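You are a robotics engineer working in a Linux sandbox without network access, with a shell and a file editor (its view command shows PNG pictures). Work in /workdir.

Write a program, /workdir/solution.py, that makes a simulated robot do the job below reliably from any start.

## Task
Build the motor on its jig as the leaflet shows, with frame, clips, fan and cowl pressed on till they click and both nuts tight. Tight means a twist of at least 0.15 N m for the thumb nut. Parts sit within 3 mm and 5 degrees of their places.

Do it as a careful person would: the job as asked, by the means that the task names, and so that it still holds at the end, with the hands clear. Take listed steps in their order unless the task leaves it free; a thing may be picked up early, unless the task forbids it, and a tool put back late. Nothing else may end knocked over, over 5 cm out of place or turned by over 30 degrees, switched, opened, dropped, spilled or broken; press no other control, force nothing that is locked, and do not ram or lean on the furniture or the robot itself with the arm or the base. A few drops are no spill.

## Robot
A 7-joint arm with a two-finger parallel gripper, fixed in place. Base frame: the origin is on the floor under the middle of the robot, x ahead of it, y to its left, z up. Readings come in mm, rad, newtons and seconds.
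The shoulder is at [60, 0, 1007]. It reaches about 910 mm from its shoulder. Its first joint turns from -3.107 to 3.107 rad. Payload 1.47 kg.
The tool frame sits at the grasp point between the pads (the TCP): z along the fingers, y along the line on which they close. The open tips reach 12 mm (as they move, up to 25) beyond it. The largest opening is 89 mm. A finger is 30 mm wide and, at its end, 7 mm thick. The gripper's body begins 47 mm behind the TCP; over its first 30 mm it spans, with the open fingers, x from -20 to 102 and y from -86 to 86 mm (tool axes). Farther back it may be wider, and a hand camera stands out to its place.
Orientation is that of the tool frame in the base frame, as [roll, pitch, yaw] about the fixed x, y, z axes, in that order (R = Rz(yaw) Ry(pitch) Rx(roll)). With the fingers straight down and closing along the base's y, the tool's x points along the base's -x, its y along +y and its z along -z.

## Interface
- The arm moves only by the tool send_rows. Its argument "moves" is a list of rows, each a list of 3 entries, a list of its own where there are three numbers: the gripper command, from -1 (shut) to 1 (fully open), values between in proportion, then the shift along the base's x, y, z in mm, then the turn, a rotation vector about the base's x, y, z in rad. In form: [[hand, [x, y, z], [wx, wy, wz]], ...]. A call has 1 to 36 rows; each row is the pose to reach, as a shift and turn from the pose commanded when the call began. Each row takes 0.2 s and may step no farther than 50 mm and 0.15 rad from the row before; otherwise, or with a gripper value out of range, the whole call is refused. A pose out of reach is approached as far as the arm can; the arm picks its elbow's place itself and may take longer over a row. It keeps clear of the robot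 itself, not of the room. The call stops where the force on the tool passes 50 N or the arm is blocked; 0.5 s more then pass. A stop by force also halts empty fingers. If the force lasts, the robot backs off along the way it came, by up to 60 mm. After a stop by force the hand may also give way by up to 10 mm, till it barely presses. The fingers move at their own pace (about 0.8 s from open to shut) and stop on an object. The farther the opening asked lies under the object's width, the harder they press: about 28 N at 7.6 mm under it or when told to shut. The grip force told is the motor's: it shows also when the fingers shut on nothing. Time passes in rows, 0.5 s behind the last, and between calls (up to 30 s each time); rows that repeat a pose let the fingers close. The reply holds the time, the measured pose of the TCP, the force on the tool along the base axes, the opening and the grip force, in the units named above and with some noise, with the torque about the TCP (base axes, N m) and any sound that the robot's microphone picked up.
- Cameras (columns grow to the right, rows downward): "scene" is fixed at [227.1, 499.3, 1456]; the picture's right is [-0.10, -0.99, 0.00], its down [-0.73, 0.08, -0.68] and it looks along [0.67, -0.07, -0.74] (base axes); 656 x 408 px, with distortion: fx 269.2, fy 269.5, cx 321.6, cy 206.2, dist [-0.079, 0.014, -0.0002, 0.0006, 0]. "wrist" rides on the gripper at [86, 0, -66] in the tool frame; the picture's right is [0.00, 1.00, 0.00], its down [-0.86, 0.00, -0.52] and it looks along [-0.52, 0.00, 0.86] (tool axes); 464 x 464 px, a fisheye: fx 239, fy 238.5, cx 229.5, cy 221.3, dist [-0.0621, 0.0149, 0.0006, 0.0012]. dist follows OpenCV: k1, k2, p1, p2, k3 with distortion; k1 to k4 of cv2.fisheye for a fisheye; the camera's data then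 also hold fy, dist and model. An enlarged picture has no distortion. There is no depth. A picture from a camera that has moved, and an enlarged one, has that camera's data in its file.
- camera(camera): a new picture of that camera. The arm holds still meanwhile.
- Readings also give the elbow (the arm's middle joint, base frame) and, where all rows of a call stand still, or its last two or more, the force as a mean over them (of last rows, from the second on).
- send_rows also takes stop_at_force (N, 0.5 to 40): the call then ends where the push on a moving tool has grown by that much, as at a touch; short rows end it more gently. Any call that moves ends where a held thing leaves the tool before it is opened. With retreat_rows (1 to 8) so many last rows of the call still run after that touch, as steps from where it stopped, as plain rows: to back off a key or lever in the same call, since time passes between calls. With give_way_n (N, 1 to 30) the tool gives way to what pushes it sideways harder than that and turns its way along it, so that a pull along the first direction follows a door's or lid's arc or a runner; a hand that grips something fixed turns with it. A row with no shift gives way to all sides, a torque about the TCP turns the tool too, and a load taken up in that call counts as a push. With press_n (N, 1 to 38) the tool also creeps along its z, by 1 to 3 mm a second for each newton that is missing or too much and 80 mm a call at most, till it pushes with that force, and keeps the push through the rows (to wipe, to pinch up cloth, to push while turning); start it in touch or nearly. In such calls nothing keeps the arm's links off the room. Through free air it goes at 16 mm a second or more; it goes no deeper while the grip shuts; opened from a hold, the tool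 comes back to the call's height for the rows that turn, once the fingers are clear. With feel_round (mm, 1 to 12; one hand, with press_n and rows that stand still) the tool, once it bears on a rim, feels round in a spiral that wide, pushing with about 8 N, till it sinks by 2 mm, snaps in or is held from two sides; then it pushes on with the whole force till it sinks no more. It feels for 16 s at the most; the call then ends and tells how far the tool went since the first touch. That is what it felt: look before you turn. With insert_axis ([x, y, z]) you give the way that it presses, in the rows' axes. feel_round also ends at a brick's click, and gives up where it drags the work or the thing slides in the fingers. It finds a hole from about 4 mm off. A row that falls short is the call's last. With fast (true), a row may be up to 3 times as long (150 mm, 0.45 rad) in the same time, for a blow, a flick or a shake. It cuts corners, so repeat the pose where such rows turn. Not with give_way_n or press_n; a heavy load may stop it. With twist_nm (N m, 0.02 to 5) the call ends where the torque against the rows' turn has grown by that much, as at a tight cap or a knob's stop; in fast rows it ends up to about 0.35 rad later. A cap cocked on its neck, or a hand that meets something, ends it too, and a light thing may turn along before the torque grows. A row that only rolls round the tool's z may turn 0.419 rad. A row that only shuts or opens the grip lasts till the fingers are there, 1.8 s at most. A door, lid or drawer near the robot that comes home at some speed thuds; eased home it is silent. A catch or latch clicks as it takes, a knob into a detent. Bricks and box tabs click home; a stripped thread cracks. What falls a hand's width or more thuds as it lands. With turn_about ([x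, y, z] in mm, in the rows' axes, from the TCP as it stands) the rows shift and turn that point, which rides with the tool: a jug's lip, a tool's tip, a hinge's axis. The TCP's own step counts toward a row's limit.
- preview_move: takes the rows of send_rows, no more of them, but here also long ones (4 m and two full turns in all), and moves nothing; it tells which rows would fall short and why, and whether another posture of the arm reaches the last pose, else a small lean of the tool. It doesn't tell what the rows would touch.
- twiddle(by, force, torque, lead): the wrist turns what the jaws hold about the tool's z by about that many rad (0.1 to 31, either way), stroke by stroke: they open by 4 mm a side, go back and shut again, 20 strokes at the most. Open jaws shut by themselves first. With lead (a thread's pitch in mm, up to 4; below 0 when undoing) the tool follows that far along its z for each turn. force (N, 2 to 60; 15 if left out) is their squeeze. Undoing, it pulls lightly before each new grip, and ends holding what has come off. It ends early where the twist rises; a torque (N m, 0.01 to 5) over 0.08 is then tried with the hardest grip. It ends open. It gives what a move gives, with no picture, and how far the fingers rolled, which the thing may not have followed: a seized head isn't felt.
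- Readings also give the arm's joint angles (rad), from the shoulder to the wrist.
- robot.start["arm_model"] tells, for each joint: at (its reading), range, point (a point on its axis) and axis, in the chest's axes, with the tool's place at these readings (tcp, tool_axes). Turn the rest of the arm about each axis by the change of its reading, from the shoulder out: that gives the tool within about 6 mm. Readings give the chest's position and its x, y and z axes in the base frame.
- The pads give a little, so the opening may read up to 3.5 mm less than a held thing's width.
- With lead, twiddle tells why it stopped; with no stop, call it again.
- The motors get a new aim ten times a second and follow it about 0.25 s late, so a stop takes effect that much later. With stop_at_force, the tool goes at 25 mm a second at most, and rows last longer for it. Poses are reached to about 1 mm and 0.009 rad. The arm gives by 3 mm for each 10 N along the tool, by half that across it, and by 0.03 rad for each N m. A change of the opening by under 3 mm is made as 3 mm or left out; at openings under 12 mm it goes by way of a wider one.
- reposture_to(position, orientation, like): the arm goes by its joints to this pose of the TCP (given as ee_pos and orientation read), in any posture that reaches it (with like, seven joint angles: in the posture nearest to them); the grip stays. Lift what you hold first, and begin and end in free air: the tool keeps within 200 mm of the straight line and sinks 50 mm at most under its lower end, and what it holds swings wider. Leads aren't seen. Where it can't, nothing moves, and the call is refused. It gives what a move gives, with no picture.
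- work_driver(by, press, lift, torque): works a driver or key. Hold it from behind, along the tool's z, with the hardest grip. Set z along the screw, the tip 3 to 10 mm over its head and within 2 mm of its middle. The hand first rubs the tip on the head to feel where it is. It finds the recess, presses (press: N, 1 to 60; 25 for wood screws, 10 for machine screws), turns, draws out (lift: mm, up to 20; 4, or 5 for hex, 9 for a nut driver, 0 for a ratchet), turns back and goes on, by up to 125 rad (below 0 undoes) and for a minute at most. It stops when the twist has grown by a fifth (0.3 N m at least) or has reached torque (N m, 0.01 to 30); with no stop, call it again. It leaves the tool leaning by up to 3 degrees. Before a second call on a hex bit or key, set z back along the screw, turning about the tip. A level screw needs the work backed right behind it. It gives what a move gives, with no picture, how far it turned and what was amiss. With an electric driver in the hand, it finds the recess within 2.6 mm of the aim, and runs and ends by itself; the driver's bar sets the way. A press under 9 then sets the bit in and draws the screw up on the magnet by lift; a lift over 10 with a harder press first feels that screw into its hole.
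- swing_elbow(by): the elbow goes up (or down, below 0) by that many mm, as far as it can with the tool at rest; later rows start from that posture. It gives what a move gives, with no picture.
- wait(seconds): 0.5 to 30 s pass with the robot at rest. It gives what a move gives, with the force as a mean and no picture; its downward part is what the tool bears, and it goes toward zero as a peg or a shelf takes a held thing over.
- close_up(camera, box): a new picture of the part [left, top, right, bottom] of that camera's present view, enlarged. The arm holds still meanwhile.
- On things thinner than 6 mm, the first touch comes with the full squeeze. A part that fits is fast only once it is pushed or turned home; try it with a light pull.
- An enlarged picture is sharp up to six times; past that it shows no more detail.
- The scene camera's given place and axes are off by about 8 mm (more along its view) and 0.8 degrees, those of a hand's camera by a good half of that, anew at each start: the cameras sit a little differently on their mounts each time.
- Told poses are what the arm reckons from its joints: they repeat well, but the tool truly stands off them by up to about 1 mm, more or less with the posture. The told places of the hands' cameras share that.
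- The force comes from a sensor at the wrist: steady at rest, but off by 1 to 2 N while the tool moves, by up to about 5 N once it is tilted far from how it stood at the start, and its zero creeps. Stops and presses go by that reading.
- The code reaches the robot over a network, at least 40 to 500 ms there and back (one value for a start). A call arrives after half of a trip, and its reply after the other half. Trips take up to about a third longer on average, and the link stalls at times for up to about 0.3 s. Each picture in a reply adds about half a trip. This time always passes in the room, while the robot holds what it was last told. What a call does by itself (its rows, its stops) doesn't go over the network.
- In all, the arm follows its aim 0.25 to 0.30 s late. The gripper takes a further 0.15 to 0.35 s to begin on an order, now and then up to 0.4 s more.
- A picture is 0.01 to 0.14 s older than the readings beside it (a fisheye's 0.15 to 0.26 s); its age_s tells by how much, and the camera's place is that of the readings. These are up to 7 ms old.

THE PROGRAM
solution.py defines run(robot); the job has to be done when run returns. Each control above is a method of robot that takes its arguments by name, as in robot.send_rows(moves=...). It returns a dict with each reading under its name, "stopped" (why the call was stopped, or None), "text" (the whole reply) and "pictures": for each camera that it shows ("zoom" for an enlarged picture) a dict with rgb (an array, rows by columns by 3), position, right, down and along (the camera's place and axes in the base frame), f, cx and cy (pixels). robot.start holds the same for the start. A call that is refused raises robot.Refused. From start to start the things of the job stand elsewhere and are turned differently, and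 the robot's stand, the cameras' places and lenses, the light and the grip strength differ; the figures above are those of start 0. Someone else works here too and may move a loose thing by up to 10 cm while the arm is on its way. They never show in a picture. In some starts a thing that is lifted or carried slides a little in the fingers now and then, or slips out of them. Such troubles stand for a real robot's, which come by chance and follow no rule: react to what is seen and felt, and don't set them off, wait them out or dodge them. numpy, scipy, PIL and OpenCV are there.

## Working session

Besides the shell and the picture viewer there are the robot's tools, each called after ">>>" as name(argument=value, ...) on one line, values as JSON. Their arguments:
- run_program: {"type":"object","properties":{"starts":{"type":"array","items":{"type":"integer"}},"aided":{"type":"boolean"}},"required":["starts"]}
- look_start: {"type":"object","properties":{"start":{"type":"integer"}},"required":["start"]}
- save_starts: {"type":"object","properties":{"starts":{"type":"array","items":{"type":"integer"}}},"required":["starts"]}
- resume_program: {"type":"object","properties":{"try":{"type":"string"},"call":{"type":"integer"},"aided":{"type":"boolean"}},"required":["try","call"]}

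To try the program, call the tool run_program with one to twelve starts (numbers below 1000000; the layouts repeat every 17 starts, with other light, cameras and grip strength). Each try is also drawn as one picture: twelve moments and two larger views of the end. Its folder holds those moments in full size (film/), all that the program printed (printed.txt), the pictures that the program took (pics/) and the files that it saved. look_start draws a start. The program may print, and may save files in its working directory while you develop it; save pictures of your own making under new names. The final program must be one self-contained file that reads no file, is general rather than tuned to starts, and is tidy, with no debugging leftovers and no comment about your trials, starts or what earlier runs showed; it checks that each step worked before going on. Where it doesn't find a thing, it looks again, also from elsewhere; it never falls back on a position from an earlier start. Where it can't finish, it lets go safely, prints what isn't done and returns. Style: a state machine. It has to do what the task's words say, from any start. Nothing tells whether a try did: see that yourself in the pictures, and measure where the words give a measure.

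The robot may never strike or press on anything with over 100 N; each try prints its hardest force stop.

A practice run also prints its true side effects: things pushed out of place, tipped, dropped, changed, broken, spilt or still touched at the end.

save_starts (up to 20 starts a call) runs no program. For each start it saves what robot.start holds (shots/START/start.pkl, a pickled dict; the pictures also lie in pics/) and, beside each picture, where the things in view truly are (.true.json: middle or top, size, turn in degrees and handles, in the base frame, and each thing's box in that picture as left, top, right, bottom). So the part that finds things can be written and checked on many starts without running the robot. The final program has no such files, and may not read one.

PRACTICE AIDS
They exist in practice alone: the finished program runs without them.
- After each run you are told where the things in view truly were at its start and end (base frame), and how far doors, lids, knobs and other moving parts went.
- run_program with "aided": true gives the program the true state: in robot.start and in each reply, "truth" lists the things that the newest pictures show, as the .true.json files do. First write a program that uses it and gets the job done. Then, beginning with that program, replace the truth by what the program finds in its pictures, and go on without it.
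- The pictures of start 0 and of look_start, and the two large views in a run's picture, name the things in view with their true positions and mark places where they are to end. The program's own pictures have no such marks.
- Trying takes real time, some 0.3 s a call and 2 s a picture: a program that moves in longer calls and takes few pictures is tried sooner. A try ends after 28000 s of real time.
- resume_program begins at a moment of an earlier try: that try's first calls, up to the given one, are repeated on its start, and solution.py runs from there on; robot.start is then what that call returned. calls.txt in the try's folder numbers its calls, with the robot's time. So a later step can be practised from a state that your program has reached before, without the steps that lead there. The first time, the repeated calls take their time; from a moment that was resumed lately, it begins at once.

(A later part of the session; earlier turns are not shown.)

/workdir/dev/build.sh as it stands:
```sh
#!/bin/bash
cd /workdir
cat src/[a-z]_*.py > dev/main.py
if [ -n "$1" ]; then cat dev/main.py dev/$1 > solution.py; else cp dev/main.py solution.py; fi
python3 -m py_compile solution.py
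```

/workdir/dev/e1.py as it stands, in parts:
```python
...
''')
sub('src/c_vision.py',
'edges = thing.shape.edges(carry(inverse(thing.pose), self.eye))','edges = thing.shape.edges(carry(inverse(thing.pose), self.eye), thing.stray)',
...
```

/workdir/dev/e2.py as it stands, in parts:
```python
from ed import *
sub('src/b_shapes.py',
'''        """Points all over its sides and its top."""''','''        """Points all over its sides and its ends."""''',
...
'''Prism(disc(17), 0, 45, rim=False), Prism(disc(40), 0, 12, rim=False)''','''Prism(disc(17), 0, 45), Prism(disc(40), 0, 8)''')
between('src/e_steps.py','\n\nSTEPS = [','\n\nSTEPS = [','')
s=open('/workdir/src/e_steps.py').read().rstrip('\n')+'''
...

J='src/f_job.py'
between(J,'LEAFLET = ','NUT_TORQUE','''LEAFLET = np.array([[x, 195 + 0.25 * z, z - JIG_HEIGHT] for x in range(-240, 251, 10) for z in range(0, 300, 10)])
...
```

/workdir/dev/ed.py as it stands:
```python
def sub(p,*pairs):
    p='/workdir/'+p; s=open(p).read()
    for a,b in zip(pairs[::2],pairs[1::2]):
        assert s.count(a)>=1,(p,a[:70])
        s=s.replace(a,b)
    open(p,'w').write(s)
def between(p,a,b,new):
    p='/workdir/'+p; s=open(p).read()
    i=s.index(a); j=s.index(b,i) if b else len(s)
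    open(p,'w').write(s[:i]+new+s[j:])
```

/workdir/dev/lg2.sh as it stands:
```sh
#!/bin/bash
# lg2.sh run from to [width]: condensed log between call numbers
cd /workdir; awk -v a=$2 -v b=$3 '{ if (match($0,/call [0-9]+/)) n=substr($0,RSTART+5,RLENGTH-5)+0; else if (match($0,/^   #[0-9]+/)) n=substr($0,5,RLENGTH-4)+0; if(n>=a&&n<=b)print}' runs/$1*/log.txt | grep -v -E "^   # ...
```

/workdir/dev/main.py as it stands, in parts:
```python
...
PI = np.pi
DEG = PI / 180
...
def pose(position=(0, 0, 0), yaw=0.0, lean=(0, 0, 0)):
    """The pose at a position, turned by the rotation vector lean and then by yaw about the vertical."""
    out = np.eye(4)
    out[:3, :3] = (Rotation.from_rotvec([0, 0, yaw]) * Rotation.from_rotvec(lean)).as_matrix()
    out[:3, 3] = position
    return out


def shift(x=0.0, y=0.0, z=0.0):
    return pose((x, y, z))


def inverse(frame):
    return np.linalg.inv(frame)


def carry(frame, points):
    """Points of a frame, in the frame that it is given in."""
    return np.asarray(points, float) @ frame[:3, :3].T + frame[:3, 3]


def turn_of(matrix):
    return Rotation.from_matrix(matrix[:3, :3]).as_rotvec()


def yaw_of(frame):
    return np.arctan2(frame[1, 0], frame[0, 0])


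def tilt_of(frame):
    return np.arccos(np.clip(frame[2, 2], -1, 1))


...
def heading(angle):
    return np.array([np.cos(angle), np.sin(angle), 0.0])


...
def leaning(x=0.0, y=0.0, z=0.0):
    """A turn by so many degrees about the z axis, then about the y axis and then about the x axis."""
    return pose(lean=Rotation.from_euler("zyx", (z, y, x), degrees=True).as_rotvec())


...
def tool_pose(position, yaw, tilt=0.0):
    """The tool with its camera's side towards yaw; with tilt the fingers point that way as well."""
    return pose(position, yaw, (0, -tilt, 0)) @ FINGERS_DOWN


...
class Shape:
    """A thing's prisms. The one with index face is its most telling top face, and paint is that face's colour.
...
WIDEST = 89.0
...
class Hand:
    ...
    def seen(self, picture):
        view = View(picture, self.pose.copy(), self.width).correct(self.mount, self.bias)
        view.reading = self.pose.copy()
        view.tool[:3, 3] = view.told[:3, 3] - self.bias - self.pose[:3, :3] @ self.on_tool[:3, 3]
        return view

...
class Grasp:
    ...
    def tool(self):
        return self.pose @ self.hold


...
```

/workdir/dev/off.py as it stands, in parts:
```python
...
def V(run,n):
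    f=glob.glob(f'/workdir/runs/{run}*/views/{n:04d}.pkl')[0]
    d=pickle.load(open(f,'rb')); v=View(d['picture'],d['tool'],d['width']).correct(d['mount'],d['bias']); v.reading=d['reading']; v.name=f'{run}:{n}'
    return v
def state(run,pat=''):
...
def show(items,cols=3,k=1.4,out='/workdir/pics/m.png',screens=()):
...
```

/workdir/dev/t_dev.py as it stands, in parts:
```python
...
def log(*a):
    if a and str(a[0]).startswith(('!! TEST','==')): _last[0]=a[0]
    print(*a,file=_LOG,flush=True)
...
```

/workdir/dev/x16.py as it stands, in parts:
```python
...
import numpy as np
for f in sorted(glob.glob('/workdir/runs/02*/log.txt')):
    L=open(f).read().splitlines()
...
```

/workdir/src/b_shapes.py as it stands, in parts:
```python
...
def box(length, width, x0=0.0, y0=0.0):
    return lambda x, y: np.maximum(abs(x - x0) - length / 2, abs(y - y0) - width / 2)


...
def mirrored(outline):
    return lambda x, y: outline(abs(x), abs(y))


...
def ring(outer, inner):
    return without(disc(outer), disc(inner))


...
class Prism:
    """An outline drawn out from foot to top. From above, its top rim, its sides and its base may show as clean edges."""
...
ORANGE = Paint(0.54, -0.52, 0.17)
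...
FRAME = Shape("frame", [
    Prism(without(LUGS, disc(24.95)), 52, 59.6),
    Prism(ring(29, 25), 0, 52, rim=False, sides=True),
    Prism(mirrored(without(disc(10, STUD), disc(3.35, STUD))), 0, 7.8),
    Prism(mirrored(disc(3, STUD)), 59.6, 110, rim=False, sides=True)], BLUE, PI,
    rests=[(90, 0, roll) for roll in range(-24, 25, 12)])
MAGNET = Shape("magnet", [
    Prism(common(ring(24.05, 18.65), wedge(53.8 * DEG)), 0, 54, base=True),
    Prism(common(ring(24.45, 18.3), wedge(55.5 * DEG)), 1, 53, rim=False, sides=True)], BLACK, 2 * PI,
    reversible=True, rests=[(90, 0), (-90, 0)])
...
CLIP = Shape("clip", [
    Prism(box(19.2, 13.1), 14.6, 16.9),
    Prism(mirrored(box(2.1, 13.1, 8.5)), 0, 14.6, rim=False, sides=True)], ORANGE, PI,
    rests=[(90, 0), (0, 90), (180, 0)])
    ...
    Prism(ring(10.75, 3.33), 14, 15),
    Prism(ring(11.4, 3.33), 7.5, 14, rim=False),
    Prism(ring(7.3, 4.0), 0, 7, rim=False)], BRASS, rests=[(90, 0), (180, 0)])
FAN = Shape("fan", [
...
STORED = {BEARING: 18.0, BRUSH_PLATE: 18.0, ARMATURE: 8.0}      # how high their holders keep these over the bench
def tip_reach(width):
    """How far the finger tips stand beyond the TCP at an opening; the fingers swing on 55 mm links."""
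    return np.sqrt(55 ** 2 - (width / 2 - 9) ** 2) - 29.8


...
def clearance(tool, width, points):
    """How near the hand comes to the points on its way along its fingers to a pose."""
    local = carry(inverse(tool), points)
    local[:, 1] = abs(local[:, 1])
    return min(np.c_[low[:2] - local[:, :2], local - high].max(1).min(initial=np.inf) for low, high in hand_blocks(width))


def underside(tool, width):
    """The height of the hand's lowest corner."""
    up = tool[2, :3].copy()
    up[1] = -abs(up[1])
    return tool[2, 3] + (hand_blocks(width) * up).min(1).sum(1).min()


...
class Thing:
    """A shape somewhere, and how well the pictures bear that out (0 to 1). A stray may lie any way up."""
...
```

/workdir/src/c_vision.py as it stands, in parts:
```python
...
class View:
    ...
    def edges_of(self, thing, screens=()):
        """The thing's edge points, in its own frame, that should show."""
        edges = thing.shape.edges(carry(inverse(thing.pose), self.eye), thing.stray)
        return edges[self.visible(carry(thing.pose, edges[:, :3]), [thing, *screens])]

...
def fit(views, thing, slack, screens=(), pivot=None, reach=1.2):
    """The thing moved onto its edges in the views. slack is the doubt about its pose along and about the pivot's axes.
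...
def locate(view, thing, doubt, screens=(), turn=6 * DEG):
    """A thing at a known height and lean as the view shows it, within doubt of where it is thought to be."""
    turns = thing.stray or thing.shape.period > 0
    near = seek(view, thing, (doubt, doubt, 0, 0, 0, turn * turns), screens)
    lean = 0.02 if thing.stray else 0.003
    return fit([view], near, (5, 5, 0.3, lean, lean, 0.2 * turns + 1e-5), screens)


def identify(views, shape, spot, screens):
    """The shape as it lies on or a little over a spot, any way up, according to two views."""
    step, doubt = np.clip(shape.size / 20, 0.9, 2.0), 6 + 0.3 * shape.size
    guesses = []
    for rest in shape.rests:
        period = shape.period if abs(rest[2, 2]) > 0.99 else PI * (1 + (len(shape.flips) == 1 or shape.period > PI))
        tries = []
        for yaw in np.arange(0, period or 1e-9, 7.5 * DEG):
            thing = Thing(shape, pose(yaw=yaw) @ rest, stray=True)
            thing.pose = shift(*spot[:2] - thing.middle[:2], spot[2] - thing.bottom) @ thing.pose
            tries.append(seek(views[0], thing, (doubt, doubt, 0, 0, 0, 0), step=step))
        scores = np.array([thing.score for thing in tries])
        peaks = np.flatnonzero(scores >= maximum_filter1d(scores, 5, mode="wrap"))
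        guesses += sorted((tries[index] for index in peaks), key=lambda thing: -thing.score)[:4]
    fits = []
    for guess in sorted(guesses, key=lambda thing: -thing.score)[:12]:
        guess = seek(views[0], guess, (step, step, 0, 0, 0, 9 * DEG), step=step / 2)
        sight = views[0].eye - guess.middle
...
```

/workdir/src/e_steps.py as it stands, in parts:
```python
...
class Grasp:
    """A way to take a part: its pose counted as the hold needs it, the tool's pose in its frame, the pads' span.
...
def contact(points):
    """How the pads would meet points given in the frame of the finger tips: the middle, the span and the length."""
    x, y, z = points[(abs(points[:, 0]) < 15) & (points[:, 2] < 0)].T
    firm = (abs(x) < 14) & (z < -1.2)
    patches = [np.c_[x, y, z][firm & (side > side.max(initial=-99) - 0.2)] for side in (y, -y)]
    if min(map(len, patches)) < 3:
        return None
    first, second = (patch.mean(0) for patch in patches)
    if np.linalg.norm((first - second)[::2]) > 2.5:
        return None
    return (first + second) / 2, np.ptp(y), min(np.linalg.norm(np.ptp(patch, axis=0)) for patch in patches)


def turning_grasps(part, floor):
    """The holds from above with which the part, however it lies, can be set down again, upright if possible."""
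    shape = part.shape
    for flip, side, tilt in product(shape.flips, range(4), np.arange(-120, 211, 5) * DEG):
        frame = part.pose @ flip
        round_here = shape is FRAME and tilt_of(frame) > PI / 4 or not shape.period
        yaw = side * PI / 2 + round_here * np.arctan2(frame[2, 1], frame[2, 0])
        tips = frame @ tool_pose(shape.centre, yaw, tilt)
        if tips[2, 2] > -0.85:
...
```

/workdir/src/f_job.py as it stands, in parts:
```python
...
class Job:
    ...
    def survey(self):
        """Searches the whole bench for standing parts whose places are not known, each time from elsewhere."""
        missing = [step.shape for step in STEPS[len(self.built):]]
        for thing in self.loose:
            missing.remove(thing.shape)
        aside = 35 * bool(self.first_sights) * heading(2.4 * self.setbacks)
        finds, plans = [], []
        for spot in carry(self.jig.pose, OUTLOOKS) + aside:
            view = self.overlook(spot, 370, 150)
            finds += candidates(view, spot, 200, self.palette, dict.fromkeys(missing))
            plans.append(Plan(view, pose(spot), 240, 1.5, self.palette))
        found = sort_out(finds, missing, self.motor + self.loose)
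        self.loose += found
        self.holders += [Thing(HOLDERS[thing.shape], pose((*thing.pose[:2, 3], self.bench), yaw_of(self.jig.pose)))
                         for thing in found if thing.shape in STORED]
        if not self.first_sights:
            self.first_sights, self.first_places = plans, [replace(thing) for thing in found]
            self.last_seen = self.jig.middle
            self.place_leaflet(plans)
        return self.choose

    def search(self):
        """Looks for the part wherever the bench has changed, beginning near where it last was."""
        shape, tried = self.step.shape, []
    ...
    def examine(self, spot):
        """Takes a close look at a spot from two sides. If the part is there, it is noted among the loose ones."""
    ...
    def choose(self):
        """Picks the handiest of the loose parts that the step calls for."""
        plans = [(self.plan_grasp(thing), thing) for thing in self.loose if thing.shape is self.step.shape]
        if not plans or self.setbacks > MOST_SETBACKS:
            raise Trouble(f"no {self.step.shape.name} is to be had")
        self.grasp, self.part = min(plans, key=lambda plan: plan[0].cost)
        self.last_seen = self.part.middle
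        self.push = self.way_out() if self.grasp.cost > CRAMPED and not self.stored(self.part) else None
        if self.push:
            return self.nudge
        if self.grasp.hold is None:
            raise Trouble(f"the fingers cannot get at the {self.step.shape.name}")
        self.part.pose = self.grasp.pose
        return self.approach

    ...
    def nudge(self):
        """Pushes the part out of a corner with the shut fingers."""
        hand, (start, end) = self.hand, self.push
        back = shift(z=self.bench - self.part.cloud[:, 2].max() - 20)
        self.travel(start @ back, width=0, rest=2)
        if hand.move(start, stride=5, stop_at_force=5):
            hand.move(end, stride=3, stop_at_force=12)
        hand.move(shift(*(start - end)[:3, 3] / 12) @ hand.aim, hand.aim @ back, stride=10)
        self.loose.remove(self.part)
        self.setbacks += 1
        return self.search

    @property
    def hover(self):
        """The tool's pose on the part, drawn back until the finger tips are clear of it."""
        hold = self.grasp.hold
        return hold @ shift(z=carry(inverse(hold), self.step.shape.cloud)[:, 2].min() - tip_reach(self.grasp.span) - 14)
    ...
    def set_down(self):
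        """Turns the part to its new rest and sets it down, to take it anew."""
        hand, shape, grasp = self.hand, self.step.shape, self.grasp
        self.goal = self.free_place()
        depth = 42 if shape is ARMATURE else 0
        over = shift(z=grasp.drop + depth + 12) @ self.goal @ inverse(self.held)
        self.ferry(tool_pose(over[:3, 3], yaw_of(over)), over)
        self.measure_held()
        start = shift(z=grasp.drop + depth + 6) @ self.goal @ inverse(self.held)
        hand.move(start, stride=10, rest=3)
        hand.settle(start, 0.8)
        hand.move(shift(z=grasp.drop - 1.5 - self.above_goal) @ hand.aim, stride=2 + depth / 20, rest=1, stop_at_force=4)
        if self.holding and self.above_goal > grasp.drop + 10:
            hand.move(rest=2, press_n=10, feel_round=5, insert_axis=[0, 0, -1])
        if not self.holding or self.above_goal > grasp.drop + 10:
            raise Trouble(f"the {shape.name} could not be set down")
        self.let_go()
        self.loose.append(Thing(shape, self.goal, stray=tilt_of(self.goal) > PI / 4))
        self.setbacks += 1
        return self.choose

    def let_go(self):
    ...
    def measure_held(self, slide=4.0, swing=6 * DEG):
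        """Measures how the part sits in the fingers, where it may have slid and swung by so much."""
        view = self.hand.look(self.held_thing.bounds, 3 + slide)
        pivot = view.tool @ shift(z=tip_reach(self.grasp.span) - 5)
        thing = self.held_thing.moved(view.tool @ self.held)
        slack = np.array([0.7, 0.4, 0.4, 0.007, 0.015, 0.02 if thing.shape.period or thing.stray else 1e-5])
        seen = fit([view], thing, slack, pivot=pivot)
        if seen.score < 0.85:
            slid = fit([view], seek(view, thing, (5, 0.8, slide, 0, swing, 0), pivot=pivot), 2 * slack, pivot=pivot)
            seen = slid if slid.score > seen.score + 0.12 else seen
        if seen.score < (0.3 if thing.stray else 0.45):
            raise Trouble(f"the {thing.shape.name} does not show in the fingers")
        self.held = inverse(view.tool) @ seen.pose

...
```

```bash
cd /workdir/dev; cat > p1.py <<'E'
from ed import *
sub('src/b_shapes.py','''    Prism(box(19.2, 13.1), 14.6, 16.9),
    Prism(mirrored(box(2.1, 13.1, 8.5)), 0, 14.6, rim=False, sides=True)], ORANGE, PI,''','''    Prism(box(19.2, 13.1), 14.6, 16.9, base=True),
    Prism(mirrored(box(2.1, 13.1, 8.5)), 0, 14.6, rim=False, sides=True, base=True)], ORANGE, PI,''',
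'''    Prism(ring(11.4, 3.33), 7.5, 14, rim=False),
    Prism(ring(7.3, 4.0), 0, 7, rim=False)]''','''    Prism(ring(11.4, 3.33), 4.8, 14, rim=False),
    Prism(ring(7.3, 4.0), 0, 4.8, rim=False)]''')
sub('src/f_job.py','''        if seen.score < 0.85:
            slid''','''        if seen.score < 0.75:
            slid''','slid.score > seen.score + 0.12','slid.score > seen.score + 0.18')
sub('src/c_vision.py','''    for rest in shape.rests:
        period''','''    for rest, level in [(rest, 0) for rest in shape.rests] + [(pose(), STORED.get(shape))] * (shape in STORED):
        period''','spot[2] - thing.bottom) @ thing.pose','spot[2] + level - thing.bottom) @ thing.pose')
E
PYTHONPATH=. python3 p1.py; ./build.sh t_dev.py
cat > x17.py <<'E'
from off import *
import re,main
# refit logged clip fits with the present model
name,sh=sys.argv[1],getattr(main,sys.argv[2])
items=[]
for run in sys.argv[3:]:
  for d in sorted(glob.glob(f'/workdir/runs/{run}*')):
    r=d.split('/')[-1]; job=state(r); st=None; done=set()
    for l in open(d+'/log.txt'):
        if l.startswith('=='): st=l.split()[-5]
        m=re.match(r'\s+fit (\d+)_\d_(\w+) s(\S+) n(\d+) J\[(.*?)\] yaw(\S+) up\[(.*?)\]',l)
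        if not m or m[2]!=name or st not in('bring','approach') or m[1] in done: continue
        done.add(m[1])
        up=np.array([float(x) for x in m[7].split()])*DEG
        if np.linalg.norm(up)>0.2: continue
        P=job.jig.pose@shift(*[float(x) for x in m[5].split()])@pose(lean=(-up[1],up[0],0))@pose(yaw=float(m[6])*DEG)
        v=V(r,int(m[1])); t=Thing(sh,P)
        if st=='bring':
            pivot=v.tool@shift(z=tip_reach(v.width)-5); s=fit([v],t,[0.7,0.4,0.4,0.007,0.015,0.02],pivot=pivot)
        else: s=locate(v,t,3)
        D=inverse(P)@s.pose
        print(r[-2:],m[1],st[:3],m[3],f'{s.score:.2f}',len(v.edges_of(s)),D[:3,3].round(1),(turn_of(D)/DEG).round(1)); items.append((v,[s]))
show(items[:8],4,0.8)
E
python3 x17.py clip CLIP 027_start2
```

```text
20 0280 app 0.98 0.78 158 [ 0.  -0.4 -0.1] [ 0.  -0.   0.1]
20 0285 bri 0.71 0.88 95 [0.  0.1 0.1] [ 0.3  0.  -0. ]
20 0300 app 0.91 0.95 119 [-0.  -0.1 -0.2] [-0.1  0.   0.2]
20 0317 app 0.97 0.90 155 [-0.   0.3 -0.2] [-0.   0.1 -0. ]
20 0331 app 0.94 0.81 156 [-0.   0.5 -0.1] [-0.   0.   0.2]
20 0336 bri 0.95 0.99 94 [ 0. -0. -0.] [-0.1  0.   0. ]
22 0334 app 0.84 0.78 163 [-0.   0.2 -0.2] [ 0.  -0.  -0.1]
22 0340 bri 0.98 0.84 95 [-0.   0.3  0.2] [ 0.1 -0.   0.1]
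22 0358 app 0.93 0.90 153 [-0.5 -0.  -0.2] [ 0.  -0.  -0.2]
22 0374 app 0.81 0.76 159 [ 0.1 -0.4  0. ] [-0.  -0.  -0.2]
22 0380 bri 0.86 0.95 91 [-0.1 -0.2  0.1] [-0.  -0.   0.2]
24 0321 app 0.97 0.94 156 [ 0.  -0.3 -0.2] [ 0.  -0.1  0. ]
24 0336 app 0.94 0.90 155 [-0.  -0.2 -0.2] [ 0.  -0.  -0.2]
24 0343 bri 0.98 0.98 95 [0.  0.1 0.1] [-0.2 -0.  -0.1]
24 0378 app 1.00 0.90 156 [-0.   0.1 -0.1] [-0.1  0.1  0.1]
24 0386 bri 0.79 0.92 93 [-0.1  0.1 -0.1] [0.  0.  0.2]
24 0417 app 0.76 0.52 146 [-0.  -2.  -0.2] [ 0.   0.  -0.4]
24 0430 app 0.94 0.86 154 [-0.   0.4 -0.2] [-0.   0.1 -0. ]
24 0435 bri 0.80 0.94 90 [-0.1 -0.3  0.1] [-1.4  0.   0.4]
24 0482 app 0.88 0.86 124 [ 0.  -0.   0.1] [ 0.   0.  -0.4]
24 0497 app 1.00 0.90 155 [-0.1  0.3 -0.3] [-0.   0.1  0.3]
24 0503 bri 0.86 0.95 91 [ 0.  -0.3  0.1] [-1.6 -0.1  0.4]
```

View /workdir/pics/m.png

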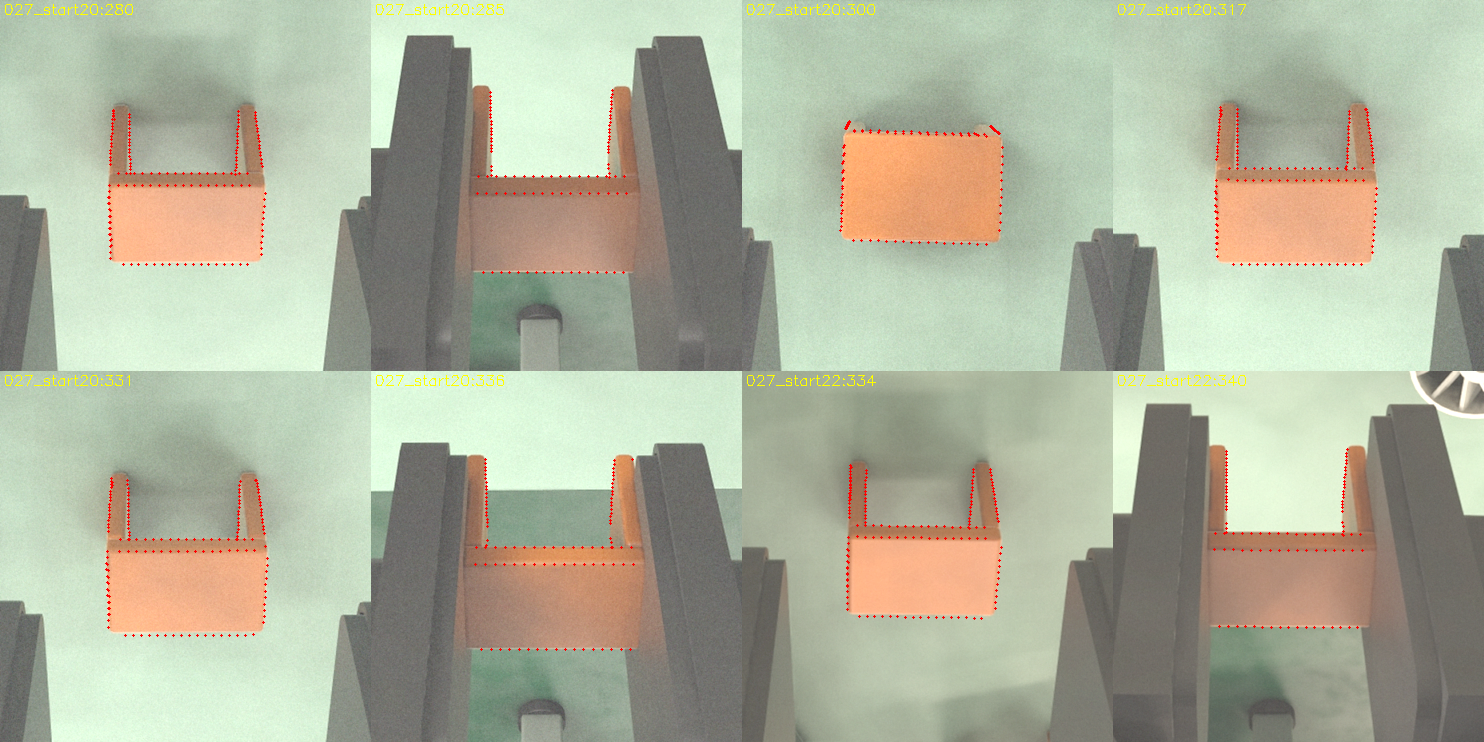

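```bash
cd /workdir/dev; cat > x18.py <<'E'
from off import *
import re,main
from multiprocessing import Pool
cv2.setNumThreads(1)
cases=[]
for d in sorted(glob.glob('/workdir/runs/027*')):
    r=d.split('/')[-1]; job=state(r); st=None; done=set()
    for l in open(d+'/log.txt'):
        if l.startswith('=='): st=l.split()[-5]
        m=re.match(r'\s+fit (\d+)_\d_(\w+) s(\S+) n(\d+) J\[(.*?)\] yaw(\S+) up\[(.*?)\]',l)
        if not m or m[2]!='clip' or st not in('bring','approach') or m[1] in done or float(m[3])<0.7: continue
        done.add(m[1])
        up=np.array([float(x) for x in m[7].split()])*DEG
        if np.linalg.norm(up)>0.2: continue
        P=job.jig.pose@shift(*[float(x) for x in m[5].split()])@pose(lean=(-up[1],up[0],0))@pose(yaw=float(m[6])*DEG)
        if st=='approach' and P[2,3]>job.bench+5: continue
        cases.append((st,V(r,int(m[1])),P))
def one(p):
    L,W,base,top,t=p
    sh=Shape("clip", [Prism(box(L, W), base, top, base=True),Prism(mirrored(box(t, W, L/2-t/2)), 0, base, rim=False, sides=True, base=True)], ORANGE, PI)
    out={'bring':[],'approach':[]}
    for st,v,P in cases:
        T=Thing(sh,P)
        s=fit([v],T,[0.7,0.4,0.4,0.007,0.015,0.02],pivot=v.tool@shift(z=tip_reach(v.width)-5)) if st=='bring' else locate(v,T,2)
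        D=inverse(P)@s.pose
        out[st].append((s.score,np.linalg.norm(D[:2,3]),D[2,3]))
    return p,*[f"{k[:3]} mean {np.mean(a,0).round(2)} min {np.min(a,0)[0]:.2f}" for k,a in out.items()]
with Pool(2) as P:
    for r in P.imap(one,eval(sys.argv[1])): print(*r)
E
time python3 x18.py "[(19.2,13.1,14.6,16.9,2.1),(19.1,12.8,14.6,16.9,2.1),(19.1,12.8,14.9,16.8,2.1),(19.0,13.0,15,16.6,2.0),(19.0,12.8,14.7,16.6,2.0),(19,12.6,14.7,16.9,2.0)]"
```

```text
(19.2, 13.1, 14.6, 16.9, 2.1) bri mean [ 0.93  0.16 -0.13] min 0.84 app mean [ 0.85  0.29 -0.13] min 0.74
(19.1, 12.8, 14.6, 16.9, 2.1) bri mean [0.9  0.12 0.12] min 0.81 app mean [0.92 0.29 0.03] min 0.81
(19.1, 12.8, 14.9, 16.8, 2.1) bri mean [0.83 0.19 0.15] min 0.75 app mean [0.96 0.34 0.15] min 0.88
(19.0, 13.0, 15, 16.6, 2.0) bri mean [ 0.82  0.5  -0.02] min 0.77 app mean [0.94 0.31 0.15] min 0.85
(19.0, 12.8, 14.7, 16.6, 2.0) bri mean [0.83 0.58 0.01] min 0.75 app mean [0.95 0.34 0.29] min 0.89
(19, 12.6, 14.7, 16.9, 2.0) bri mean [0.87 0.33 0.01] min 0.80 app mean [0.92 0.33 0.15] min 0.83
real	0m3.250s
user	0m5.791s
sys	0m0.306s
```

```bash
cd /workdir/dev; cat > p1.py <<'E'
from ed import *
sub('src/b_shapes.py','box(19.2, 13.1), 14.6','box(19.1, 12.85), 14.6','box(2.1, 13.1, 8.5)','box(2.1, 12.85, 8.5)')
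sub('src/e_steps.py','(z < -1.2)','(z < -2.2)')
between('src/e_steps.py','def turning_grasps',None,'''def facings(frame, shape):
    """Turns, in a part's frame, whose y axis the pads may close along: across the part or, if it is short, along it."""
    round_here = shape is FRAME and tilt_of(frame) > PI / 4 or not shape.period
    across = [pose(yaw=side * PI / 2 + round_here * np.arctan2(frame[2, 1], frame[2, 0])) for side in range(4)]
    return across + [leaning(90, 0, 0), leaning(90, 0, 180)] * (shape.height < 60)


def turning_grasps(part, floor):
    """The holds from above with which the part, however it lies, can be set down again, upright if possible."""
    shape = part.shape
    for flip in shape.flips:
        frame = part.pose @ flip
        for facing, tilt in product(facings(frame, shape), np.arange(-120, 240, 5) * DEG):
            tips = frame @ shift(*shape.centre) @ facing @ tool_pose((0, 0, 0), 0, tilt)
            for hold, span, cost in pinches(frame, shape, tips, floor) if tips[2, 2] < -0.85 else ():
                for quarters in (-1, 0, 1, 2):
                    slant, rest = tilt - quarters * PI / 2, leaning(y=90 * quarters) @ inverse(facing)
                    if -31 * DEG < slant < 81 * DEG:
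                        drop = max(carry(rest, shape.cloud)[:, 2].min() - underside(rest @ hold, span), 0)
                        tips_over = slant > PI / 4 and (facing[2, 2] > 0.5 or shape is MAGNET)
                        detour = 0 if tilt_of(rest) < PI / 4 else 25 if tips_over else 60
                        effort = detour + 1.5 * drop + 0.3 * drop ** 2 + 0.05 * abs(slant) / DEG
                        yield Grasp(cost + effort, frame, hold, span, rest, drop)


def pinches(frame, shape, tips, floor):
    """Holds of a part with the finger tips turned as given, at each place along it: the hold, the span and a cost."""
    tips = shift(z=max(-8, floor - underside(tips @ shift(z=-tip_reach(20)), 20))) @ tips
    points, forward = carry(inverse(tips) @ frame, shape.skin), heading(yaw_of(tips))
    for along in np.arange(-36, 37, 2.0):
        found = contact(points - along * forward @ tips[:3, :3])
        if found is None or found[1] > WIDEST - 12:
            continue
        middle, span, length = found
        pads = shift(*along * forward) @ tips @ shift(y=middle[1])
        tool = pads @ shift(z=-tip_reach(span))
        hold = inverse(frame) @ shift(z=max(floor - underside(tool, span), 0)) @ tool
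        lever = np.linalg.norm(carry(pads, middle * [1, 0, 1]) - carry(frame, shape.centre))
        if clearance(hold, span + 10, shape.cloud) > 1.5:
            yield hold, span, 30 + max(12 - length, 0) + lever * len(shape.skin) / 6000 / length
''')
E
python3 x7.py > /tmp/x7_old.txt; PYTHONPATH=. python3 p1.py; ./build.sh t_dev.py; python3 x7.py > /tmp/x7_new.txt; paste -d'\n' /tmp/x7_old.txt /tmp/x7_new.txt | cut -c1-150
```

```text
sleeve   (90, 0)      cost 39 span 14.9 tilt 20 wrist -47 tip h 5.8 under 0.0 len 8 to 0 slant 70 drop 0.0 tip own [-0. -2. 16.] 0.6s 2.1s [-340.  -80
sleeve   (90, 0)      cost 42 span 14.9 tilt 20 wrist -47 tip h 5.8 under 0.0 len 5 to 0 slant 70 drop 0.0 tip own [-0. -2. 16.] 1.3s 2.2s [-340.  -80
magnet   (90, 0)      cost 46 span 40.1 tilt 10 wrist 82 tip h 3.2 under 0.0 len 8 to 0 slant 80 drop 0.0 tip own [ 0. 14. 37.] 1.7s 1.5s [-340. -100.
magnet   (90, 0)      cost 59 span 54.0 tilt 20 wrist -6 tip h 5.8 under 0.0 len 24 to 90 slant 70 drop 0.0 tip own [ 2. 16. 27.] 2.7s 1.8s [-260.  -8
magnet   (-90, 0)     cost 36 span 40.1 tilt 30 wrist 83 tip h 8.2 under 0.0 len 19 to 0 slant 60 drop 0.0 tip own [ 0. 16. 19.] 2.2s 1.9s [-380. -100
magnet   (-90, 0)     cost 36 span 40.1 tilt 30 wrist 83 tip h 8.2 under 0.0 len 17 to 0 slant 60 drop 0.0 tip own [ 0. 16. 19.] 4.1s 2.0s [-380. -100
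brush    (0, 90)      cost 44 span 14.5 tilt 20 wrist 40 tip h 5.8 under 0.0 len 4 to 0 slant 70 drop 0.0 tip own [-1.  0. 17.] 0.4s 2.0s [-340.  -80.
brush    (0, 90)      cost 48 span 14.5 tilt 20 wrist 40 tip h 5.8 under 0.0 len 3 to 0 slant 70 drop 1.2 tip own [-1.  0. 15.] 1.0s 2.2s [-340.  -80.
clip     (90, 0)      cost 35 span 19.2 tilt 25 wrist -47 tip h 7.0 under 0.0 len 12 to 0 slant 65 drop 0.0 tip own [ 0.  0. 15.] 0.3s 2.0s [-260.  -6
clip     (90, 0)      cost 35 span 19.1 tilt 20 wrist -47 tip h 5.8 under 0.0 len 12 to 0 slant 70 drop 0.0 tip own [ 0. -1. 17.] 0.6s 2.1s [-340.  -8
clip     (0, 90)      cost 36 span 13.1 tilt 15 wrist 40 tip h 4.5 under 0.0 len 11 to 0 slant 75 drop 0.0 tip own [ 5. -0. 27.] 0.3s 2.0s [-300.  -80
clip     (0, 90)      cost 36 span 12.8 tilt 20 wrist 40 tip h 5.8 under 0.0 len 12 to 0 slant 70 drop 0.0 tip own [ 4. -0. 21.] 0.5s 2.1s [-340.  -80
clip     (180, 0)     cost 60 span 19.1 tilt 25 wrist -47 tip h 7.0 under -0.0 len 12 to 90 slant 65 drop 0.0 tip own [ 0.  8. 10.] 0.7s 2.1s [-260.  
clip     (180, 0)     cost 60 span 19.1 tilt 25 wrist -47 tip h 7.0 under -0.0 len 12 to 90 slant 65 drop 0.0 tip own [ 0.  8. 10.] 0.7s 2.2s [-340.  
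thumb nut(90, 0)      cost 36 span 22.8 tilt 20 wrist -47 tip h 5.8 under 0.0 len 10 to 0 slant 70 drop 0.0 tip own [-0. -6. 17.] 0.3s 2.2s [-300.  -8
thumb nut(90, 0)      cost 37 span 22.8 tilt 20 wrist -47 tip h 5.8 under 0.0 len 10 to 0 slant 70 drop 0.0 tip own [ 0. -6. 17.] 0.8s 2.3s [-300.  -8
thumb nut(180, 0)     cost 69 span 22.8 tilt 20 wrist -47 tip h 5.8 under 0.0 len 4 to 90 slant 70 drop 0.0 tip own [-0.  6.  9.] 0.6s 1.9s [-260.  -6
thumb nut(180, 0)     cost 70 span 22.8 tilt 20 wrist -48 tip h 5.8 under 0.0 len 4 to 90 slant 70 drop 0.6 tip own [-0.  4.  9.] 0.6s 2.0s [-260.  -6
brush    (90, 0)      cost 35 span 9.8 tilt 25 wrist -47 tip h 7.0 under 0.0 len 13 to 0 slant 65 drop 0.0 tip own [ 0. -0. 15.] 0.5s 2.1s [-340.  -80
brush    (90, 0)      cost 36 span 9.8 tilt 20 wrist -47 tip h 5.8 under 0.0 len 11 to 0 slant 70 drop 0.0 tip own [ 0. -1. 17.] 1.2s 2.2s [-340.  -80
fan      (180, 0)     cost 60 span 44.9 tilt 30 wrist -48 tip h 8.2 under 0.0 len 14 to 90 slant 60 drop 0.0 tip own [-0. -8.  7.] 1.6s 1.9s [-360. -1
fan      (180, 0)     cost 60 span 44.9 tilt 30 wrist -48 tip h 8.2 under 0.0 len 13 to 90 slant 60 drop 0.0 tip own [-0. -8.  7.] 1.4s 2.0s [-360. -1
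fan      (90, 0)      cost 35 span 44.9 tilt 30 wrist -47 tip h 14.5 under 6.3 len 13 to 0 slant 60 drop 0.0 tip own [ 0. -8. 15.] 0.7s 1.9s [-340. -1
fan      (90, 0)      cost 35 span 44.9 tilt 30 wrist -47 tip h 14.5 under 6.3 len 12 to 0 slant 60 drop 0.0 tip own [ 0. -8. 15.] 1.2s 2.0s [-340. -1
cowl     (90, 0)      cost 34 span 57.6 tilt 30 wrist -48 tip h 20.8 under 12.6 len 20 to 0 slant 60 drop 0.0 tip own [ 0. -8. 17.] 1.4s 1.7s [-340. -
cowl     (90, 0)      cost 34 span 57.6 tilt 30 wrist -48 tip h 20.8 under 12.6 len 20 to 0 slant 60 drop 0.0 tip own [-0. -8. 17.] 1.9s 1.7s [-340. -
brush pla(180, 0)     cost 59 span 58.0 tilt 25 wrist -6 tip h 7.0 under 0.0 len 11 to 90 slant 65 drop 0.0 tip own [-10.  -0.   4.] 0.8s 0.9s [-380. 
brush pla(180, 0)     cost 60 span 58.0 tilt 25 wrist -6 tip h 7.0 under 0.0 len 11 to 90 slant 65 drop 0.0 tip own [-12.   0.   4.] 0.8s 0.9s [-380. 
fan end s(180, 0)     cost 59 span 58.0 tilt 25 wrist -6 tip h 7.0 under 0.0 len 16 to 90 slant 65 drop 0.0 tip own [-10.  -0.   9.] 1.0s 0.9s [-380. 
fan end s(180, 0)     cost 59 span 58.0 tilt 25 wrist -6 tip h 7.0 under 0.0 len 15 to 90 slant 65 drop 0.0 tip own [-12.  -0.   9.] 1.0s 0.9s [-380. 
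armature (76, 0)      cost 35 span 34.6 tilt 31 wrist -94 tip h 15.7 under 7.3 len 14 to 0 slant 45 drop 0.0 tip own [-0. -9. 78.] 1.4s 0.1s [-325.   
armature (76, 0)      cost 35 span 34.6 tilt 31 wrist -94 tip h 15.7 under 7.3 len 15 to 0 slant 45 drop 0.0 tip own [-0. -8. 76.] 1.4s 0.1s [-325.   
frame (90, 0, 12) none
frame (90, 0, 12) none
armature (90, 0)      cost 36 span 34.6 tilt 30 wrist -94 tip h 9.3 under 1.1 len 14 to 0 slant 60 drop 0.0 tip own [-0. -8. 80.] 1.4s 0.0s [-325.   4
armature (90, 0)      cost 36 span 34.6 tilt 30 wrist -94 tip h 9.3 under 1.1 len 14 to 0 slant 60 drop 0.0 tip own [-0. -8. 80.] 1.4s 0.0s [-325.   4
armature (101, 0)     cost 36 span 34.6 tilt 31 wrist -94 tip h 9.9 under 1.5 len 14 to 0 slant 70 drop 0.0 tip own [-0. -7. 82.] 1.2s 0.0s [-325.   4
armature (101, 0)     cost 36 span 34.6 tilt 31 wrist -94 tip h 9.9 under 1.5 len 14 to 0 slant 70 drop 0.0 tip own [-0. -7. 82.] 1.3s 0.0s [-325.   4
cowl     (180, 0)     cost 60 span 57.6 tilt 30 wrist -48 tip h 8.2 under 0.0 len 24 to 90 slant 60 drop 0.0 tip own [  0. -10.  16.] 3.0s 1.7s [-360.
cowl     (180, 0)     cost 60 span 57.6 tilt 30 wrist -49 tip h 8.2 under 0.0 len 23 to 90 slant 60 drop 0.0 tip own [ -0. -12.  16.] 2.5s 1.7s [-360.
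bearing  (90, 0)      cost 41 span 26.0 tilt 25 wrist -47 tip h 7.0 under 0.0 len 9 to 0 slant 65 drop 1.4 tip own [-0. -6. 13.] 0.6s 2.4s [-300.  -80
bearing  (90, 0)      cost 42 span 26.0 tilt 25 wrist -47 tip h 7.0 under 0.0 len 5 to 0 slant 65 drop 0.0 tip own [ 0. -6. 15.] 1.7s 2.4s [-300.  -80
drive end(180, 0)     cost 59 span 58.0 tilt 25 wrist -6 tip h 8.1 under 1.1 len 15 to 90 slant 65 drop 0.0 tip own [-8.  0. 16.] 2.5s 0.9s [-380. -12
drive end(180, 0)     cost 59 span 58.0 tilt 25 wrist -6 tip h 8.1 under 1.1 len 15 to 90 slant 65 drop 0.0 tip own [-8. -0. 16.] 2.1s 1.0s [-380. -12
```

```bash
cd /workdir/dev; cat > p1.py <<'E'
from ed import *
sub('src/f_job.py','''        self.loose.append(Thing(shape, self.goal, stray=tilt_of(self.goal) > PI / 4))
        self.setbacks += 1
        return self.choose
''','''        self.setbacks += 1
        self.last_seen = np.r_[carry(self.goal, shape.centre)[:2], self.bench]
        if tilt_of(self.goal) > PI / 4:
            return self.choose if self.examine(self.last_seen) else self.search
        self.loose.append(Thing(shape, self.goal))
        return self.choose
''','''                        return self.choose
        return self.survey
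''','''                        return self.choose
        self.setbacks += 2
        return self.survey
''')
E
PYTHONPATH=. python3 p1.py; ./build.sh t_dev.py; cd ..; for s in 22 24 16; do echo == $s; grep -E "^  s|done after|test drop" runs/027_start$s/printed.txt | head -40 | tr '\n' ';' | cut -c1-1800; echo; done
```

```text
== 22
test drop step 2 frame call 92 row 6/36;  step 2 done after 1 setbacks;test drop step 3 magnet call 131 row 4/35;  s3 insert #152: magnet does not go in;  step 3 done after 2 setbacks;test drop step 8 brush call 259 row 0/26;  s8 approach #287: brush is not where it was;  step 8 done after 4 setbacks;  step 10 done after 1 setbacks;test drop step 11 sleeve call 403 row 12/26;  step 11 done after 1 setbacks;  step 12 done after 1 setbacks;  s16 bring #548: thumb nut was lost or held up on the way;  s16 choose #622: humb nut is to be had;  s16 choose #699: humb nut is to be had;  s16 choose #776: humb nut is to be had;  s16 choose #857: humb nut is to be had;  s16 choose #934: humb nut is to be had;  s16 choose #1015: humb nut is to be had;  s16 choose #1094: humb nut is to be had;  s16 choose #1171: humb nut is to be had;  s16 choose #1248: humb nut is to be had;  s16 choose #1323: humb nut is to be had;  s16 choose #1404: humb nut is to be had;  s16 choose #1481: humb nut is to be had;  s16 choose #1558: humb nut is to be had;  s16 choose #1635: humb nut is to be had;  s16 choose #1710: humb nut is to be had;  s16 choose #1791: humb nut is to be had;

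== 24
  step 4 done after 1 setbacks;test drop step 5 armature call 166 row 3/33;  s5 approach #177: armature is not where it was;  step 5 done after 3 setbacks;test drop step 6 brush plate call 224 row 16/34;  s6 approach #252: brush plate is not where it was;  step 6 done after 3 setbacks;test drop step 9 clip call 325 row 4/27;  step 9 done after 1 setbacks;  s10 check #414: clip does not go home;  s10 check #479: clip does not show in its seat;  step 10 done after 5 setbacks;test drop step 13 bearing call 571 row 6/32;  s13 set_down #586: bearing was lost or held up on the way;  s13 pick #603: bearing did not come up with the fingers;  step 13 done after 3 setbacks;test drop step 16 thumb nut call 698 row 11/40;  s16 pick #717: fingers did not close on the thumb nut;  step 16 done after 4 setbacks;

== 16
test drop step 4 magnet call 141 row 0/40;  step 4 done after 1 setbacks;test drop step 9 clip call 259 row 8/28;  step 9 done after 1 setbacks;test drop step 10 clip call 301 row 10/25;  s10 approach #347: clip is not where it was;  step 10 done after 5 setbacks;test drop step 15 thumb nut call 476 row 3/32;  step 15 done after 1 setbacks;test drop step 16 thumb nut call 541 row 0/33;  step 16 done after 2 setbacks;
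```

```bash
cd /workdir; dev/lg2.sh 027_start22 140 166 190; echo; dev/lg2.sh 027_start24 572 620 190
```

```text
 grasp at [288.36 413.23 804.2 ] wrist -92 tilt 0 room 44 cost 8 span 13.2
 fit 0142_0_magnet s0.91 n162 J[-324.34 -120.45 -34.01] yaw14.3 up[-0. 0.12]
 #144 8 {'stop': 6} t344 p[-329.1 -102.8 29.6] F[-0.4 0. 0.5] w24.8
== 3 magnet bring call 146 real 294
 fit 0148_1_magnet s0.72 n105 J[-47. -0.98 127.91] yaw1.1 up[1.66 0.07]
 fit 0148_2_magnet s0.73 n105 J[-47.17 -0.97 127.79] yaw1.1 up[1.77 0.07]
 fit 0149_3_frame s0.79 n347 J[-0.35 0.05 10.27] yaw-0.0 up[0.06 0.12]
 slip [0.09 0.59 0.28] [-0.19 -1.54 -1.23]
== 3 magnet insert call 149 real 302
 #151 12 {'stop': 5} t360 p[ -1.9 18.4 129.3] F[-0.1 0.3 0. ] w12.4 stopped in row 5:
 #152 2 {'pres': 10, 'feel': 3, 'inse': [0, 0, -1]} t370 p[ -1. 17.8 123.4] F[-0.2 1. -0.7] w12.4 the tool went since the first touch: [-0.3, -1.4, -5.6] stopped in row 2: it sank and bears 
!! SETBACK insert the magnet does not go in
 fit 0154_4_magnet s0.67 n106 J[ 1.1 1.06 59.31] yaw2.0 up[-0.05 -1.5 ]
 fit 0154_5_magnet s0.66 n100 J[-0.8 1.08 58.42] yaw1.1 up[ 0.97 -1.6 ]
== 3 magnet bring call 154 real 322
 fit 0156_6_magnet s0.70 n106 J[-45.04 0.6 128.73] yaw-0.2 up[0.31 0.28]
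 fit 0156_7_magnet s0.69 n106 J[-45.04 0.6 128.76] yaw-0.1 up[0.36 0.27]
 fit 0157_8_frame s0.78 n344 J[ 0.51 -0.26 10.56] yaw-1.4 up[0.07 0.14]
 slip [-0.2 0.09 -0.04] [-0.06 -0.48 0.25]
== 3 magnet insert call 157 real 327
 #162 12 {'stop': 5} t387 p[ -0.7 19.3 128.6] F[0.4 0.2 0. ] w12.4 stopped in row 5:
 #163 2 {'pres': 10, 'feel': 3, 'inse': [0, 0, -1]} t400 p[-1.4 19.1 95.5] F[-0.8 -0.4 1.9] w12.4 the tool went since the first touch: [-0.4, 0.5, -33.0] stopped in row 2: it sank and bears 
== 3 magnet check call 165 real 350

!! SETBACK bring the bearing was lost or held up on the way
 slip [0. 0. 0.] [-0. 0. -0.]
== 13 bearing search call 574 real 878
 identify at [166.01 49.54 -33.68] 3s [0.8, 0.77, 0.76, 0.5, 0.36, 0.35, 0.34, 0.31] tilt 1 bottom 7.6
 fit 0580_6_bearing s0.76 n320 J[162.79 48.62 -26.23] yaw47.7 up[0.54 0.08]
 grasp at [743.48 169.99 775.44] wrist 79 tilt 10 room -0 cost 63 span 26.0 TURN to 0 slant 10 drop 0.0
 fit 0582_7_bearing s0.96 n151 J[163.08 48.94 -26.15] yaw47.7 up[-0.03 0.01]
 #583 7 {'stop': 6} t1281 p[165.2 46.6 2.2] F[ 1.4 0.1 -0.3] w38.4
== 13 bearing set_down call 585 real 901
 #586 36 t1289 p[165.4 46.6 21.1] F[ 1.5 0.4 -0.3] w0.0 stopped in row 1: the held thing left the tool
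!! SETBACK set_down the bearing was lost or held up on the way
== 13 bearing search call 588 real 908
 #589 22 t1294 p[122.2 10.1 259.5] F[ 1. 0.2 -0.5] w89.0 out of reach, approached as far as the arm can: row 10 (row 10: the arm is stretched; short by 3.0 mm and 0.052 rad)
 #591 reposture_to t1299 p[ 13.7 -182.6 325.6] F[ 1. -0.2 -0.2] w89.0
 identify at [167.07 54.84 -33.68] 3s [0.81, 0.81, 0.78, 0.45, 0.36, 0.35, 0.32, 0.32] tilt 0 bottom 7.8
 fit 0597_9_bearing s0.81 n319 J[163.48 54.05 -26.08] yaw49.3 up[-0.29 0.3 ]
 grasp at [748.57 164.53 776.43] wrist 81 tilt 15 room -0 cost 68 span 26.0 TURN to 0 slant 15 drop 0.0
 fit 0599_0_bearing s1.00 n157 J[163.24 54.86 -25.93] yaw49.3 up[-0.01 0.01]
 #601 6 {'stop': 6} t1326 p[172.9 46.7 2.9] F[ 0. -0.1 -0.1] w38.4
 #603 2 t1328 p[173.1 46.2 17.9] F[ 0. -0.1 -0.3] w0.0 stopped in row 2: the held thing left the tool
!! SETBACK pick the bearing did not come up with the fingers
== 13 bearing search call 605 real 933
 identify at [170.25 55.9 -33.68] 3s [0.82, 0.8, 0.77, 0.45, 0.42, 0.37, 0.37, 0.34] tilt 0 bottom 8.0
 fit 0611_2_bearing s0.81 n318 J[166.11 56.74 -25.96] yaw47.8 up[0.04 0.12]
 grasp at [751.39 177.03 773.91] wrist 63 tilt 0 room -0 cost 59 span 26.0
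 fit 0613_3_bearing s0.98 n152 J[166.03 57.4 -25.87] yaw32.8 up[-0.02 0.01]
 #615 7 {'stop': 6} t1355 p[166.2 57.9 -0. ] F[ 0.8 -0.1 -0.2] w38.1
== 13 bearing bring call 617 real 949
 fit 0619_4_bearing s0.99 n133 J[ 0.48 -44.8 140.1 ] yaw-0.1 up[0. 0.19]
 fit 0620_5_armature s0.88 n307 J[ 0.58 0.33 -20.03] yaw-0.6 up[-0.08 0.05]
 slip [-0.63 0.2 -0.21] [-0.11 -0.19 0. ]
== 13 bearing insert call 620 real 957
```

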